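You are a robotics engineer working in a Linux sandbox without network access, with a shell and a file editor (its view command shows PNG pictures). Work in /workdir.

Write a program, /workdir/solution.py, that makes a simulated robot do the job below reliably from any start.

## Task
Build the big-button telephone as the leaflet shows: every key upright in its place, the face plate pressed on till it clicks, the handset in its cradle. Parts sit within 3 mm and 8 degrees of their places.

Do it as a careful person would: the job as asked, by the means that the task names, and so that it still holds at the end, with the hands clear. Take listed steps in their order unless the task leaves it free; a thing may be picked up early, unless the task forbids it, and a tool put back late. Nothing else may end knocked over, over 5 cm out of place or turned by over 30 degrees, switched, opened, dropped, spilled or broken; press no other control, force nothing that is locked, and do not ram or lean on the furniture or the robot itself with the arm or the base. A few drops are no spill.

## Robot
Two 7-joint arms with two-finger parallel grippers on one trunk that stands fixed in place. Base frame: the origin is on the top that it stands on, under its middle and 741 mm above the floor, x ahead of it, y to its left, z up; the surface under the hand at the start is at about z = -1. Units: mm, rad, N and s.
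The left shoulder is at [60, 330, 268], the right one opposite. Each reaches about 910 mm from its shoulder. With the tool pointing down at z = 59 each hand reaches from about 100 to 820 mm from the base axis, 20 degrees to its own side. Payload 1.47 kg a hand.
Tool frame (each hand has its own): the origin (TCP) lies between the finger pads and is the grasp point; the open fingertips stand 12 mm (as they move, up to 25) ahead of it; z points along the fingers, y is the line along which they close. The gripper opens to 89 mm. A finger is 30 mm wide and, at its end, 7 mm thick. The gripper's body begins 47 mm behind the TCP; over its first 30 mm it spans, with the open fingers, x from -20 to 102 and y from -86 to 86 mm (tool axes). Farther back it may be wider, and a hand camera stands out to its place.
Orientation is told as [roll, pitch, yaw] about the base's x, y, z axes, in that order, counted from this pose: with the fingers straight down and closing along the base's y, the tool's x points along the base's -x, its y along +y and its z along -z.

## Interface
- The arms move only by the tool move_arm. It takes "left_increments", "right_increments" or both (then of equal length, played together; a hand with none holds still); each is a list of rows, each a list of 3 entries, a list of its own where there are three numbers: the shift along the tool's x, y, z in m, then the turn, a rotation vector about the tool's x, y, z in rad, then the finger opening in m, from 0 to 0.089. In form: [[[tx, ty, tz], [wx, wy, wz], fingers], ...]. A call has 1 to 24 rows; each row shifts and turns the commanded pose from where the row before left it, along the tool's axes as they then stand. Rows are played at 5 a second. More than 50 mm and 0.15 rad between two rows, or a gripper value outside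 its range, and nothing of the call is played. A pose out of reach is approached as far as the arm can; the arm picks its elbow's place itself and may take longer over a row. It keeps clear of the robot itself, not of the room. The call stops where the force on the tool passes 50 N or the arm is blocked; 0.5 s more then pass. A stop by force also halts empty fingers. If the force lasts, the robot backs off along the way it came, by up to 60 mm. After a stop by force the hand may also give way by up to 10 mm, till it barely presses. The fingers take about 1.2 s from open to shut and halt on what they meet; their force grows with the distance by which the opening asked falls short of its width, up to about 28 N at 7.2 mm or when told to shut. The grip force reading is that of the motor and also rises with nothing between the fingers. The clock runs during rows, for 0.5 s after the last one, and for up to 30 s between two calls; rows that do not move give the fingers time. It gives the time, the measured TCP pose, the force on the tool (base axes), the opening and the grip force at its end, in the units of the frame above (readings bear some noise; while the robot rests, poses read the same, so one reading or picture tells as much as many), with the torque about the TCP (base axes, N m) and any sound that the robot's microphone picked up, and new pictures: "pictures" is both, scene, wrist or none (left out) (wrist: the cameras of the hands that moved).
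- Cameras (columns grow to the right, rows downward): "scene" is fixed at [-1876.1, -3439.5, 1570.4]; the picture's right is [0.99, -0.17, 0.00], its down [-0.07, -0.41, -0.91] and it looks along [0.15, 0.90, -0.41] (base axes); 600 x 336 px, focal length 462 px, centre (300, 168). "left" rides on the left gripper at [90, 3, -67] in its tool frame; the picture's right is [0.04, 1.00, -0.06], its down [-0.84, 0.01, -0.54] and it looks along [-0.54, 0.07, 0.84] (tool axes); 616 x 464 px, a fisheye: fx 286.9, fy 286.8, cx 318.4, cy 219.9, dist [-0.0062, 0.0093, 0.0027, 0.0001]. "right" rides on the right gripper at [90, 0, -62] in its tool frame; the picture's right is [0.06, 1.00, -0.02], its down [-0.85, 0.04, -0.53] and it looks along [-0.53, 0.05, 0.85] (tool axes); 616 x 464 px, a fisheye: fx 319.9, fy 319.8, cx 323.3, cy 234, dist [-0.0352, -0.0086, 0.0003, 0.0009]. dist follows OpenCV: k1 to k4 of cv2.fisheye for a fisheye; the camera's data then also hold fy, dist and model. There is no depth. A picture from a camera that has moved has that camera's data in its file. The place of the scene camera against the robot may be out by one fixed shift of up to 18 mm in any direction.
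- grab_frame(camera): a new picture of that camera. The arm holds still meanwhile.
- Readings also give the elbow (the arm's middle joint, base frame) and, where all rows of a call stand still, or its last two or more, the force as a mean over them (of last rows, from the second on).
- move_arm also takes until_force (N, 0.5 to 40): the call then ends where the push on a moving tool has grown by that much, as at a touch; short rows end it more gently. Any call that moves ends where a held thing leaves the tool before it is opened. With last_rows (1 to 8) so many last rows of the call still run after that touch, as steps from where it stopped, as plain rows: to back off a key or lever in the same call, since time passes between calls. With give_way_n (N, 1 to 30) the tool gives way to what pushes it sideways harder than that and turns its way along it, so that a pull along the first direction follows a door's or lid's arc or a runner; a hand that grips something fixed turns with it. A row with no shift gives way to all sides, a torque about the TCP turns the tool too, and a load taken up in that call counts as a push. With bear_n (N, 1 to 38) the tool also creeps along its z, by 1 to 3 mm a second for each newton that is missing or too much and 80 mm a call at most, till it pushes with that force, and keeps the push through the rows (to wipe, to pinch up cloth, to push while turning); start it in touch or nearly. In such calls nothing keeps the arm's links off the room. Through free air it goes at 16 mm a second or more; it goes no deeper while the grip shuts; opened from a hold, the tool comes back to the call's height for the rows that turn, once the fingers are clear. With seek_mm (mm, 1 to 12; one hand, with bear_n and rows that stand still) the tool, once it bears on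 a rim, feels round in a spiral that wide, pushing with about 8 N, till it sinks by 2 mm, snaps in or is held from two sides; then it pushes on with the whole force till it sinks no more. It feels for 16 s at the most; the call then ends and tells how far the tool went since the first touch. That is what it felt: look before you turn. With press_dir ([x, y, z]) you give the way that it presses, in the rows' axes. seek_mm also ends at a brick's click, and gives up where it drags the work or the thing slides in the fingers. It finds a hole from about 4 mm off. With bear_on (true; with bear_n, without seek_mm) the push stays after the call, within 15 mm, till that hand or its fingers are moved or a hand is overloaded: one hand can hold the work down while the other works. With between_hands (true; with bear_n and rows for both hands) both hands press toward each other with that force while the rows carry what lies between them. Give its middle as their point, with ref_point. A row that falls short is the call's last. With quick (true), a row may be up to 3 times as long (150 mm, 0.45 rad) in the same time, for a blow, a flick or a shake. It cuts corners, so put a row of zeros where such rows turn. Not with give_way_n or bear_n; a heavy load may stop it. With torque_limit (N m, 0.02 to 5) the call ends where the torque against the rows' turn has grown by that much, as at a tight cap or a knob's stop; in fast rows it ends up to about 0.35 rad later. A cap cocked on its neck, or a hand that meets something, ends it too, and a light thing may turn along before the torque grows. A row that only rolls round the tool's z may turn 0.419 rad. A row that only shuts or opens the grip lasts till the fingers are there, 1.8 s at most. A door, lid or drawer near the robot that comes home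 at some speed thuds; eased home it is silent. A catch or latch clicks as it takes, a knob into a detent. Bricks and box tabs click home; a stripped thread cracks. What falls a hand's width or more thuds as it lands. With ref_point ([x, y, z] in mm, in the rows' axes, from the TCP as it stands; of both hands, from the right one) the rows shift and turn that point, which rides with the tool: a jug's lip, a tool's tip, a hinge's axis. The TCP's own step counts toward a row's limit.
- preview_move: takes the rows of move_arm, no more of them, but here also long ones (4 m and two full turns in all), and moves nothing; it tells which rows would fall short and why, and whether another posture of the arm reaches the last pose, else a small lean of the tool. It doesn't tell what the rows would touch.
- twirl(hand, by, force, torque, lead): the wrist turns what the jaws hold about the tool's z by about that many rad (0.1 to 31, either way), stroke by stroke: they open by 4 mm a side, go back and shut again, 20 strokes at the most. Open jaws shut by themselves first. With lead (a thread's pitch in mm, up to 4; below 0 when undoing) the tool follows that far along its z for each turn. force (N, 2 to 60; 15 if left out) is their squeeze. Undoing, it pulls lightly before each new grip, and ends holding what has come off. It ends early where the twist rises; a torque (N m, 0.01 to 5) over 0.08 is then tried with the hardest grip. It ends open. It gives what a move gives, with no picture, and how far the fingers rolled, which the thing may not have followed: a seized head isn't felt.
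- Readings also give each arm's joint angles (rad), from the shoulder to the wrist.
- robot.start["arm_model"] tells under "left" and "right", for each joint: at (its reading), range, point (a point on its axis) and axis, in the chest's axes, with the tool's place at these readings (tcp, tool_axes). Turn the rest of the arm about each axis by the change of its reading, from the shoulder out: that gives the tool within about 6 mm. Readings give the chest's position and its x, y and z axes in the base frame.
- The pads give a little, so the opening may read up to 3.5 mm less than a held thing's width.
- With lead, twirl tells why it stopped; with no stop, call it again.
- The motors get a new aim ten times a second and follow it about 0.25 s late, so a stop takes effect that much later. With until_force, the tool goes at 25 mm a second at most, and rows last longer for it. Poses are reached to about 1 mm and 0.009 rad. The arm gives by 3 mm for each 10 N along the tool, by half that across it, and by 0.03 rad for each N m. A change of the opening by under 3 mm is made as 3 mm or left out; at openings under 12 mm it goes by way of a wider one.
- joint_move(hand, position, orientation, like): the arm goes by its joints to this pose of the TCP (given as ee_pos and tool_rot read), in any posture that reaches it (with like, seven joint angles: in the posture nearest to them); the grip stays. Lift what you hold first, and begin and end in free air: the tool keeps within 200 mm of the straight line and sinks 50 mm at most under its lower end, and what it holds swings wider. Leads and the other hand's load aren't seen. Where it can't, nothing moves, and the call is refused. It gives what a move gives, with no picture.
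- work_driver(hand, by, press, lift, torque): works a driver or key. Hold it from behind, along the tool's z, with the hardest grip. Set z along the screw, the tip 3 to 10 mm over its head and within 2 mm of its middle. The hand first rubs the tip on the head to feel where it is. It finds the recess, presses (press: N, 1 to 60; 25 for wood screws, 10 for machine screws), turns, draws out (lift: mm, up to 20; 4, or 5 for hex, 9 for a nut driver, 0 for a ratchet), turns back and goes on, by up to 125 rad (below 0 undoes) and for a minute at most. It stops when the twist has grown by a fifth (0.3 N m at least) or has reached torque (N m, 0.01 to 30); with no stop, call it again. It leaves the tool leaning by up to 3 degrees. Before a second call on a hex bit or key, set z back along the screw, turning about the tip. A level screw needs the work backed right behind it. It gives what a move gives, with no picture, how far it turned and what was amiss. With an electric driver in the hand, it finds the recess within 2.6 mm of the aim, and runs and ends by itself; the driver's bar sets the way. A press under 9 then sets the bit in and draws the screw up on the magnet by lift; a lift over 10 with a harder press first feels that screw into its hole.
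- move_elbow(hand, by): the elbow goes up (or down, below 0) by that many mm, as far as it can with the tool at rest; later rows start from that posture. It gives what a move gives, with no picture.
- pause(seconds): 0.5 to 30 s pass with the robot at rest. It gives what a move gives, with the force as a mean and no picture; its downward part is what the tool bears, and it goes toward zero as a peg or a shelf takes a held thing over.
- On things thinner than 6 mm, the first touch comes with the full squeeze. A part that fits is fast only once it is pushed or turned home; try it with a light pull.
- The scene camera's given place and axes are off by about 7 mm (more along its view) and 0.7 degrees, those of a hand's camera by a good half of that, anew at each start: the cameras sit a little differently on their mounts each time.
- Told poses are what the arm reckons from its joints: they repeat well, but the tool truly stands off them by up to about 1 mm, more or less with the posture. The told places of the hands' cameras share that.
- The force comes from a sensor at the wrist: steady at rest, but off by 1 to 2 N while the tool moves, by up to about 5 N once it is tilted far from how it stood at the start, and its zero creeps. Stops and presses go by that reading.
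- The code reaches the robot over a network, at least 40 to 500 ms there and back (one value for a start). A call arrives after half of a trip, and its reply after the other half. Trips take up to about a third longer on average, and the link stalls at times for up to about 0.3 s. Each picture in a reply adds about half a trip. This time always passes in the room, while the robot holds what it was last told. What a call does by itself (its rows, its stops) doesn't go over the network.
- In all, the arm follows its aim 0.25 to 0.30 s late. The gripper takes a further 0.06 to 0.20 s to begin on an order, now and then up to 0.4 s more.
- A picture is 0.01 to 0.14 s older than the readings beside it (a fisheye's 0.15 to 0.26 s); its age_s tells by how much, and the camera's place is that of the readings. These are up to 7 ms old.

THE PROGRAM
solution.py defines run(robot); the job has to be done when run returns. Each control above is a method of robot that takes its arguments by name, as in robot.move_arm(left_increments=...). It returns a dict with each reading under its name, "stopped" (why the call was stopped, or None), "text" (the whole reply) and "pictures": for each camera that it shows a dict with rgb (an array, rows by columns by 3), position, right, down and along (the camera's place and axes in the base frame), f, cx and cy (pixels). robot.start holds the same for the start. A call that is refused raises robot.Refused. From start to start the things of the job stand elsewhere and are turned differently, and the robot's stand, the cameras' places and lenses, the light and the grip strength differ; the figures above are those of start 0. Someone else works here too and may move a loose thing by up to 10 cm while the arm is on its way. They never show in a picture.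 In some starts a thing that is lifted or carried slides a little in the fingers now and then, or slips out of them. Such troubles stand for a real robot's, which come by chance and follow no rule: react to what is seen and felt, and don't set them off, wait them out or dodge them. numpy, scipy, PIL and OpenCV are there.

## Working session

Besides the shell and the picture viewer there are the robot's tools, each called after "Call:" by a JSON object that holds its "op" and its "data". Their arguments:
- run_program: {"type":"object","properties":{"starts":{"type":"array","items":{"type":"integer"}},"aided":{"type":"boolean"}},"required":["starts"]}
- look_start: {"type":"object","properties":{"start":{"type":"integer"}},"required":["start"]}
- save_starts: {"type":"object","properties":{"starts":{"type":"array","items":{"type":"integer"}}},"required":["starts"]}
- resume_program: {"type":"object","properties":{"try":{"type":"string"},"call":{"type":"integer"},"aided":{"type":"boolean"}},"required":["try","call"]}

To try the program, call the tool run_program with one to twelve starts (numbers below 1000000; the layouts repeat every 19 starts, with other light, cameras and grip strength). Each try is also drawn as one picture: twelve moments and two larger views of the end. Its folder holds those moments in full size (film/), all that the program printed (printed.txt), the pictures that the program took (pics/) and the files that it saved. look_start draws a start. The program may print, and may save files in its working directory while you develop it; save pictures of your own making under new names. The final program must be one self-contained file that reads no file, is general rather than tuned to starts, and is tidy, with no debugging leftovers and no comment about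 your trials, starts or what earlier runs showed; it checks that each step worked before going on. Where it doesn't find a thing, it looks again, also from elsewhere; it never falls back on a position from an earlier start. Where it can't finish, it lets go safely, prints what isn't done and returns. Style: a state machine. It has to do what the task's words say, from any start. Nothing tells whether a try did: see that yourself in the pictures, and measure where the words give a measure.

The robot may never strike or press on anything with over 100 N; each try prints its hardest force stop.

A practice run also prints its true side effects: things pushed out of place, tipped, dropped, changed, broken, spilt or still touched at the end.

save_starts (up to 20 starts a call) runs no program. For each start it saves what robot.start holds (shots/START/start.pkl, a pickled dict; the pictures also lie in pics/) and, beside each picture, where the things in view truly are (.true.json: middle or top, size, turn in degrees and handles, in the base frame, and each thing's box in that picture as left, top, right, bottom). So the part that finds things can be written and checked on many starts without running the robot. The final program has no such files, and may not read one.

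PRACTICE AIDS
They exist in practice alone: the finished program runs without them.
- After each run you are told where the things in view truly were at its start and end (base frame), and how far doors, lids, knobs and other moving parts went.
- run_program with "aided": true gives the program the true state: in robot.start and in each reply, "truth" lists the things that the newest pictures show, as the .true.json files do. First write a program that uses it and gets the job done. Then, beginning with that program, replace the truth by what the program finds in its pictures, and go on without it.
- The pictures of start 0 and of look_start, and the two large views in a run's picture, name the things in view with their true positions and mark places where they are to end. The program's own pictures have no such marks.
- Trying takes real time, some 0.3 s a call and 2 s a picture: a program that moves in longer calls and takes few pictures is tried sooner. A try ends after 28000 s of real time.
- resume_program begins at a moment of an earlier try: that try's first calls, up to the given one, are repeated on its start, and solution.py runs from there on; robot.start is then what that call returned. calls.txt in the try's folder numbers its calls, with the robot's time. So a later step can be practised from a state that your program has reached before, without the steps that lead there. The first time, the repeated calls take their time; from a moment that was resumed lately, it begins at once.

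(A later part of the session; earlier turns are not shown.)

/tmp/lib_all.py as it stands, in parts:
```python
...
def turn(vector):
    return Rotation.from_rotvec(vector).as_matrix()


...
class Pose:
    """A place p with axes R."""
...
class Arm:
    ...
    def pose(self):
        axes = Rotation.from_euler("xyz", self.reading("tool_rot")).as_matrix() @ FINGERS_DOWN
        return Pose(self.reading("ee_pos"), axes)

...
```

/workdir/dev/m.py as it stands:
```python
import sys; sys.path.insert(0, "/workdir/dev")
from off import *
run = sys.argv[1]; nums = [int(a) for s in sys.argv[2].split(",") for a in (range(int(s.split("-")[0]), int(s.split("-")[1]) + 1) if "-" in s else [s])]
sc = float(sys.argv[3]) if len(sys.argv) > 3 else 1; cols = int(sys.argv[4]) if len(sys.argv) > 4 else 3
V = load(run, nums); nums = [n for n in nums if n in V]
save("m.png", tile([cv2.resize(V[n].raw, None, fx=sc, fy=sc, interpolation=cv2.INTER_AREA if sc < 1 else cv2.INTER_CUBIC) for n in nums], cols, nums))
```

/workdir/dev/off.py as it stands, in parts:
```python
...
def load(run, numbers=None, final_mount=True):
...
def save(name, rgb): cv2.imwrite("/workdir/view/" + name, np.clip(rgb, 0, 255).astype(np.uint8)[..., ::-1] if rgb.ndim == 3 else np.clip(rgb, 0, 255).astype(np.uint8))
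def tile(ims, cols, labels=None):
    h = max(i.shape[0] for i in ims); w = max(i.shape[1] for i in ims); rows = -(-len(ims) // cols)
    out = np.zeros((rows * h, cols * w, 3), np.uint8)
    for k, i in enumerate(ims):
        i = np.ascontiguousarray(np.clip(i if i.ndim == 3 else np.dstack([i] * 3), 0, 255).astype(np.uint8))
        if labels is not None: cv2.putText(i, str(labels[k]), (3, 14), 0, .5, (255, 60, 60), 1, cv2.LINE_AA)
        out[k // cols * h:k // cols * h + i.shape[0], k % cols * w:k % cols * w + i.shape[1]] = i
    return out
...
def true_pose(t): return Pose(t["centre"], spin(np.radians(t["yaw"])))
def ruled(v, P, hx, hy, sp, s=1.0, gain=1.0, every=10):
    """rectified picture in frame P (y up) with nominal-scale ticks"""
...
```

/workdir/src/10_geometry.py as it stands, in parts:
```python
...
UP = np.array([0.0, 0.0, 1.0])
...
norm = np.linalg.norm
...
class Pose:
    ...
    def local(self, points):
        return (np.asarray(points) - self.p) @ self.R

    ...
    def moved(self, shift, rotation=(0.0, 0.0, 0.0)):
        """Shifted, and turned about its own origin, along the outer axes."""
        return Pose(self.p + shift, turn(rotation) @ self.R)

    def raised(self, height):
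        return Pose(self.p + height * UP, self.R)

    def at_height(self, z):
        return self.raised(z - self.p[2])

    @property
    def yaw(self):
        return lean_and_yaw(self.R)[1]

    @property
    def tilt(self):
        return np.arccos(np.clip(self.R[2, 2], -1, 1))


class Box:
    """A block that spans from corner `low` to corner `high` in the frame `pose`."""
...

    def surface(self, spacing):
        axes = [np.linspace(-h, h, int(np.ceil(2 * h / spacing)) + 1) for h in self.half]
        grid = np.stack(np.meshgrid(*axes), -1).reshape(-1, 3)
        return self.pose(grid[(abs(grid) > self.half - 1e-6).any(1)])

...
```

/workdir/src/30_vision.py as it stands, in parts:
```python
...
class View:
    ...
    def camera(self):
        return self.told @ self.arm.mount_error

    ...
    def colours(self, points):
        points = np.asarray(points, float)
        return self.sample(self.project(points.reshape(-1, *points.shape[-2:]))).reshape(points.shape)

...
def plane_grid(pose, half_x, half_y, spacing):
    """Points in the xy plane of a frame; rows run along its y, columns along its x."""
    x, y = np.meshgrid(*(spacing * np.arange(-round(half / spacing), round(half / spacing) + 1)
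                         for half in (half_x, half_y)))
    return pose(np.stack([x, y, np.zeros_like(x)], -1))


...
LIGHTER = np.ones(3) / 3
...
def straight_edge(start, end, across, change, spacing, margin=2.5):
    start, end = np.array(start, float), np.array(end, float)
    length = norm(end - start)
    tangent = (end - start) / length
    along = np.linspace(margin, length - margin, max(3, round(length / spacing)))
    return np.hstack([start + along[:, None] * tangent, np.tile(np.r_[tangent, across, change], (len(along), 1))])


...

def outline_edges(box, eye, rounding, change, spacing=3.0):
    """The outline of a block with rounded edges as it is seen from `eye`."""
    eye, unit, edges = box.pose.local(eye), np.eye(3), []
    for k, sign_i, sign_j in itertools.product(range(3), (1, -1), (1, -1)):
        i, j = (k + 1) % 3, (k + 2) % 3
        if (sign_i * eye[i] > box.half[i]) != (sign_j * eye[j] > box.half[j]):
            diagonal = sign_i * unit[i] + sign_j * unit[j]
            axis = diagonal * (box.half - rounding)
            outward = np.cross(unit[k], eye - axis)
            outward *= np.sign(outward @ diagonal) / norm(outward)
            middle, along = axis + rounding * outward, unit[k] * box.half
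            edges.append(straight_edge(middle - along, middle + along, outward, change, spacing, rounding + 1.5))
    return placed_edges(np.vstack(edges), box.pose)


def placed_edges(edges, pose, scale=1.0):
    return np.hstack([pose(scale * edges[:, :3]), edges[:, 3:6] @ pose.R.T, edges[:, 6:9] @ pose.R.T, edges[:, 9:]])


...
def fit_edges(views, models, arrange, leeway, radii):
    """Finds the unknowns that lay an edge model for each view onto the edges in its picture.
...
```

View /workdir/view/a.png

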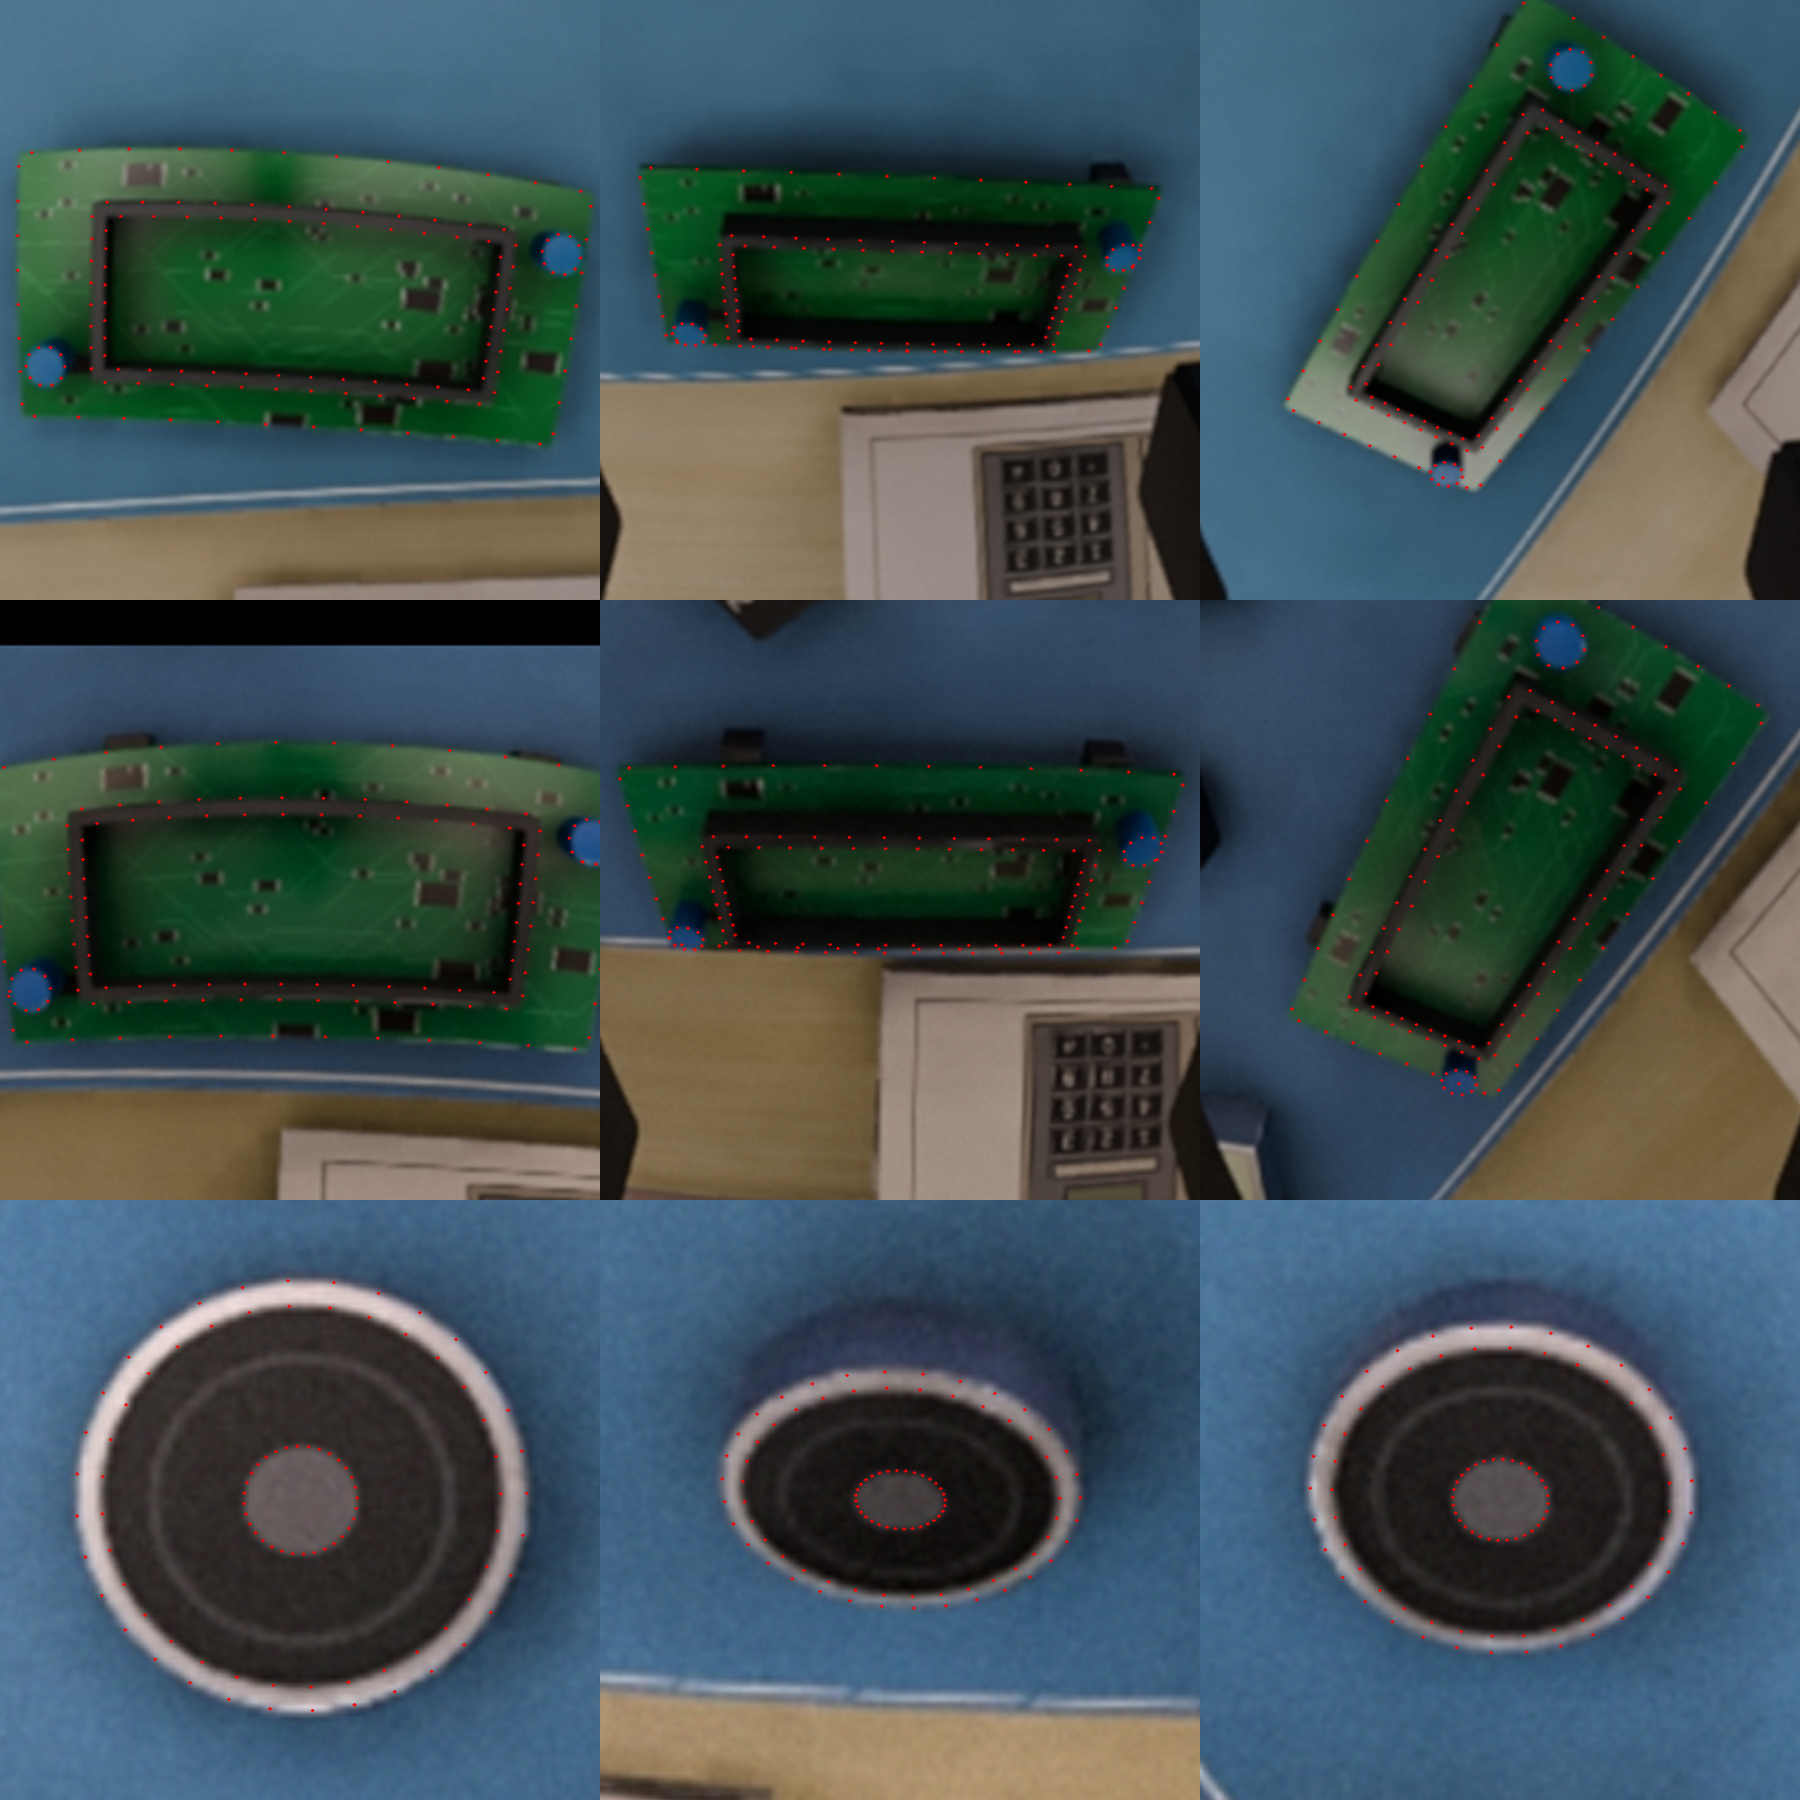

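```bash
cd /workdir; python3 - <<'EOF'
import re
s = open("src/30_vision.py").read()
a = s.index("def outline_edges"); b = s.index("def placed_edges")
s = s[:a] + '''def outline_edges(corners, rounding, eye, change, spacing):
    """The outline, seen from `eye`, of a convex body that reaches `rounding` beyond its corners."""
    rays = corners - eye
    forward = rays.mean(0)
    flat = rays @ np.linalg.svd(forward[None])[2][1:].T * norm(forward) / (rays @ forward)[:, None]
    hull, edges = corners[cv2.convexHull(flat.astype(np.float32), returnPoints=False).ravel()], []
    for start, end in zip(hull, np.roll(hull, 1, axis=0)):
        outward = np.cross(end - start, start - eye)
        outward *= -np.sign(outward @ forward) / norm(outward)
        edges.append(straight_edge(start + rounding * outward, end + rounding * outward, outward, change, spacing, 1.5))
    return np.vstack(edges)


''' + s[b:]
open("src/30_vision.py", "w").write(s)
s = open("src/10_geometry.py").read()
s = s.replace('''    def surface(self, spacing):''', '''    @property
    def corners(self):
        return self.pose(self.half * list(itertools.product((-1, 1), repeat=3)))

    def surface(self, spacing):''')
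open("src/10_geometry.py", "w").write(s)
EOF
cat > dev/legends.py <<'EOF'
import sys; sys.path.insert(0, "/workdir/dev")
from off import *
NAMES = "one two three four five six seven eight nine star zero hash".split()
acc = {n: [] for n in NAMES}
for run, s, mats, rng in (("008_start7", .9945, dict(left=-.8, right=-1.3), range(31, 42)), ("008_start13", 1.03, dict(left=1.8, right=.9), [8] + list(range(29, 39)))):
    VV = load(run, rng)
    for n, v in VV.items():
        for k, t in v.truth.items():
            if "keycap" not in k or norm(np.array(t["centre"][:2]) - v.camera.p[:2]) > 45: continue
            P = true_pose(t).at_height(mats[v.arm.side])
            core = Box((-12, -8.5, 1), (12, 8.5, 12.2)).corners
            E = outline_edges(core, 1., P.local(v.camera.p) / s, LIGHTER, 2.)
            u, sh = fit_edges([v], [E], lambda u: (P.moved((u[0], u[1], 0), u[2] * UP), s + u[3], [v.camera]), (3, 3, .1, .05), (6, 3, 2, 2))
            if sh[0] < .8: continue
            P = P.moved((u[0], u[1], 0), u[2] * UP)
            g = v.colours(plane_grid(P.raised(13.2 * s), 9 * s, 9 * s, .15 * s)).mean(2)
            lo = np.median(g[:, :10]); g = (g - lo) / (np.percentile(g, 99.5) - lo)
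            acc[k.split()[0]].append(g); print(k[:5], u, end="; ")
T = [np.mean(acc[n], 0) for n in NAMES]
print([len(acc[n]) for n in NAMES])
out = []
for g in T:
    g = g + .6 * (g - cv2.GaussianBlur(g, (0, 0), 3))
    small = cv2.blur(g, (5, 5))[5:116:5, 15:106:5][::-1]
    out.append(["".join(" .:+#"[int(round(4 * np.clip(x, 0, 1)))] for x in row) for row in small])
open("/tmp/legends.txt", "w").write("\n".join("|".join(out[k + j][r] for j in range(6)) + "|" for k in (0, 6) for r in range(23)))
save("a.png", tile([cv2.resize(g[::-1] * 255, None, fx=2, fy=2) for g in T], 6))
EOF
python3 dev/legends.py; echo; head -24 /tmp/legends.txt; python3 - <<'EOF'
import json, glob, numpy as np
for s in range(19):
    T = {}
    for f in glob.glob(f"/workdir/shots/{s}/pics/*.true.json"):
        for t in json.load(open(f))["things"]: T[t["name"]] = t
    b = T["telephone base"]; a = np.radians(b["yaw"]); R = np.array([[np.cos(a), np.sin(a)], [-np.sin(a), np.cos(a)]]); sc = b["size"][0] / 202
    o = [s, b["centre"][:2], b["yaw"], round(sc, 2)]
    for k in ("blue telephone board", "telephone leaflet"):
        if k in T: o += [k[:4], (R @ (np.array(T[k]["centre"][:2]) - b["centre"][:2])).round().tolist(), T[k]["size"], T[k]["yaw"] - b["yaw"]]
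    print(*o)
EOF
```

```text
two k [-0.42 -0.41 -0.   -0.01]; three [-0.14  0.85  0.   -0.01]; four  [-0.17  0.72  0.01 -0.  ]; five  [ 0.68 -0.02  0.   -0.  ]; six k [-0.03  0.31  0.   -0.  ]; zero  [-0.52  0.93 -0.01 -0.01]; seven [-0.34 -0.22  0.   -0.  ]; eight [-0.15 -0.    0.01  0.01]; eight [ 0.31 -0.12 -0.01  0.  ]; nine  [ 0.1   0.04 -0.01 -0.01]; star  [ 0.17  0.23 -0.   -0.01]; zero  [ 0.15  0.13 -0.01 -0.  ]; hash  [-0.54 -0.11  0.01 -0.  ]; six k [-0.04  1.2   0.   -0.02]; one k [-0.3  -0.42  0.   -0.01]; two k [-0.72 -0.48  0.   -0.01]; zero  [-0.77 -0.61 -0.01 -0.01]; three [-0.73 -0.06 -0.01 -0.01]; five  [ 0.95 -0.88  0.01 -0.01]; seven [-1.01 -0.6  -0.   -0.01]; eight [-0.13 -0.39 -0.01 -0.  ]; nine  [-0.22 -0.44  0.   -0.  ]; star  [-0.15  0.53 -0.01  0.  ]; zero  [-0.63 -0.01  0.    0.  ]; hash  [ 0.04  0.1   0.   -0.  ]; [1, 2, 2, 1, 2, 2, 2, 3, 2, 2, 4, 2]

                   |                   |        ..         |          ...      |                   |                   |
       .+++:       |      .:+++:.      |      :++++:.      |         .+++:     |    .:++:++++:     |       :::::.      |
     .:####:       |     :+#####+:     |    .+######+.     |        .+###:     |    .########+     |     .:#####+.     |
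    .+#####:       |    .+##+++##+.    |    :###+:+##+     |        :####:     |    .##++++++:     |     :###++##:     |
    .##:+##:       |    :##+. .+##.    |    :##:  :##+.    |       .#####:     |    :##+           |    .+#+. .+#:     |
    .:. +##:       |    .:+:   +##:    |    .::.  .##+.    |      .+#++##:     |    :##:           |    :##:   ..      |
        +##:       |          .+##.    |        ..:##+     |      :##::##:     |    :##+:++:.      |    :##:.::.       |
        +##:       |         .+##+.    |       :+###+.     |     .##: :##:     |    :#######+:     |    +##+####+.     |
        +##:       |        .+##+.     |       :###+:      |    .+#+. :##:     |    :###++###+.    |    +####+###+.    |
        +##:       |       .+##+:      |       .:++##+     |    :##.  :##:     |    :++:. .+##:    |    +##+..:+##.    |
        +##:       |      :+##+.       |          .+##.    |   .+#+:::+##+:.   |           +##:    |    :##:   +##:    |
        +##:       |     :+##:.        |    :::    +##:    |   :###########:   |     ..    :##:    |    :##:   +##:    |
        +##:       |    .+##:.         |   .+##:  .+##:    |   .++++++####+.   |    +#+.  .+##:    |    :##+. .+##:    |
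    ..::+##:::.    |    :###+:++::.    |    :###+++##+.    |    ......+##:.    |    +##+::+##+.    |    .+##+:+##+.    |
    :#########+    |    +#########:    |    .+######+:     |          :##:     |    .+######+:     |     .+######:     |
    .+##+##+##+    |    :+++++++++:    |      :++++:.      |          :++:     |     .:+##++.      |      .++##+:      |
      .. ......    |     ..........    |        ...        |           ..      |       ....        |        ...        |
                   |    :: .::. .::.   |   .::..::..:::.   |    .:::... ...    |    .:.......      |  .:..:.:....::.   |
                   |   .:+.:+:::::..   |   ::.::::..::.    |    ::...::::::    |     :::::.::      |  :+::+:+::::::+.  |
   .++++++++++:    |   :++::+:+:+.     |   :: ::+:..+::.   |    ::.::++++::    |     ::++:.::      |  .+::+::::::..:.  |
    .:.::.::::.    |   :::::::+:+::.   |   :+:::::..:..    |    :::+:+::+::    |   .::::::::+..    |  .:+:::::+::..:.  |
                   |   :..:.:::..::.   |   .::...:...      |    .:::.:..::.    |   .::.:..::++:    |  ..:.:...:..::.   |
                   |                   |                   |                   |            .      |                   |
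                   |         .         |                   |                   |                   |        .    .     |Traceback (most recent call last):
  File "<stdin>", line 6, in <module>
KeyError: 'telephone base'
```

View /workdir/view/a.png

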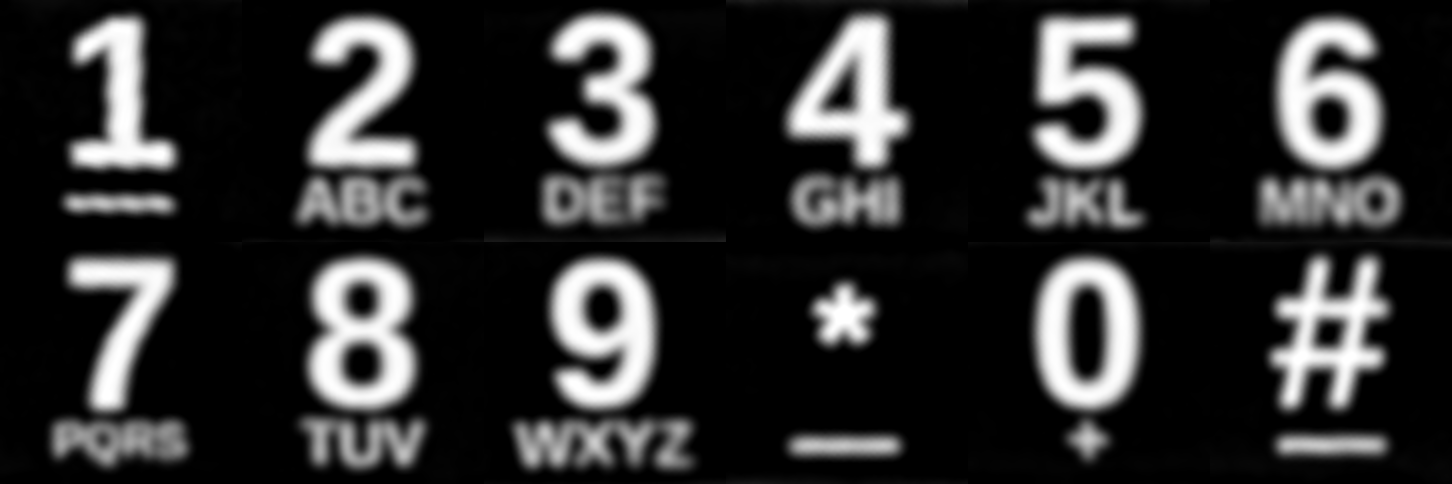

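```bash
cd /workdir; python3 - <<'EOF'
import json, glob, numpy as np
for s in range(19):
    T = {}
    for f in glob.glob(f"/workdir/shots/{s}/pics/*.true.json"):
        for t in json.load(open(f))["things"]: T[t["name"]] = t
    if "telephone base" not in T: continue
    b = T["telephone base"]; a = np.radians(b["yaw"]); R = np.array([[np.cos(a), np.sin(a)], [-np.sin(a), np.cos(a)]]); sc = b["size"][0] / 202
    o = [s, b["centre"][:2], b["yaw"], round(sc, 2)]
    for k in ("blue telephone board", "telephone leaflet"):
        if k in T: o += [k[:4], (R @ (np.array(T[k]["centre"][:2]) - b["centre"][:2])).round().tolist(), T[k]["size"], T[k]["yaw"] - b["yaw"]]
    print(*o)
EOF
python3 dev/m.py 008_start7 0,4-7,15,16,20-24 0.75 4
```

```text
5 [330.0, 106.0] -90.0 1.03 tele [-27.0, 303.0] [405.0, 186.0, 256.0] 1.0
```

View /workdir/view/m.png

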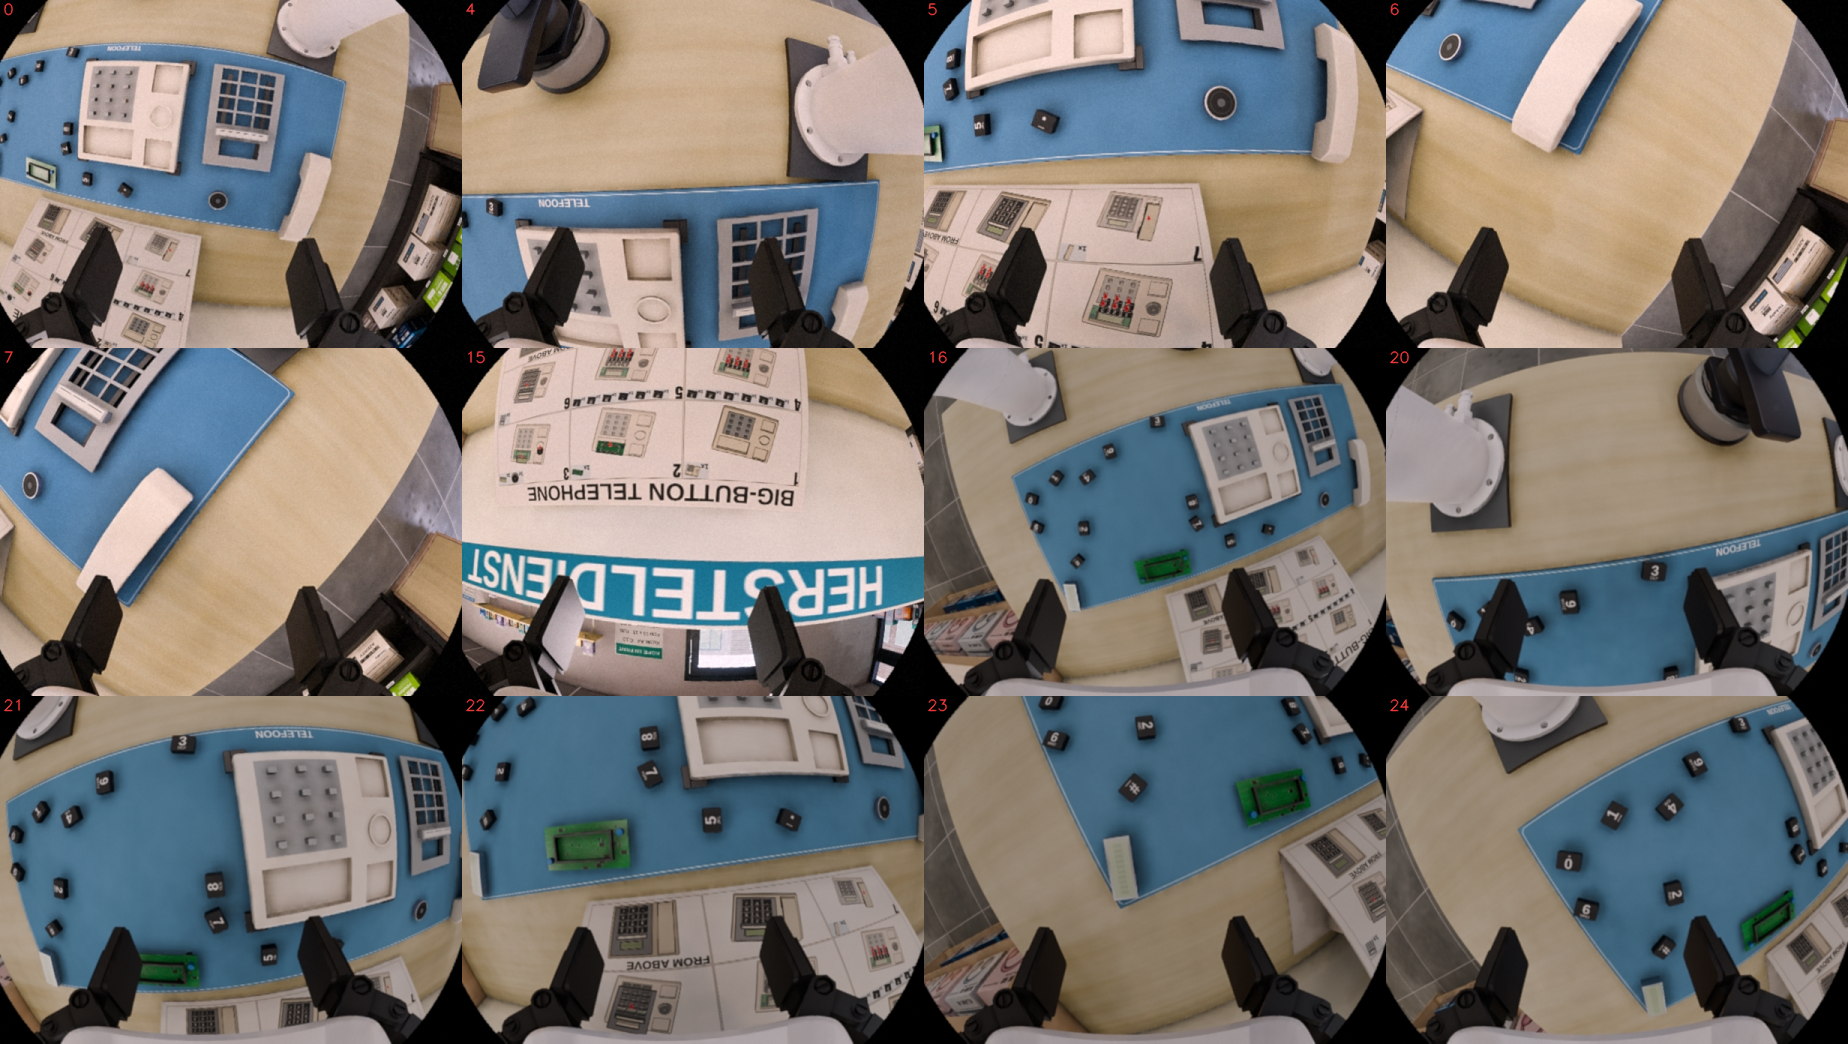

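```bash
cd /workdir; cat > /tmp/a.py <<'EOF'
import sys; sys.path.insert(0, "/workdir/dev")
from off import *
V = load("008_start7", (15, 22, 5, 23, 41, 14))
t = V[41].truth["telephone leaflet"]
P = true_pose(t).at_height(-8) @ Pose((0, -93.5, 2), turn((np.radians(59), 0, 0))) @ Pose((0, 150, 0))
save("a.png", tile([ruled(V[n], P, 220, 165, .5, 1, 1.) for n in (15, 22)], 2))
EOF
python3 /tmp/a.py
```

```text
(no output)
```

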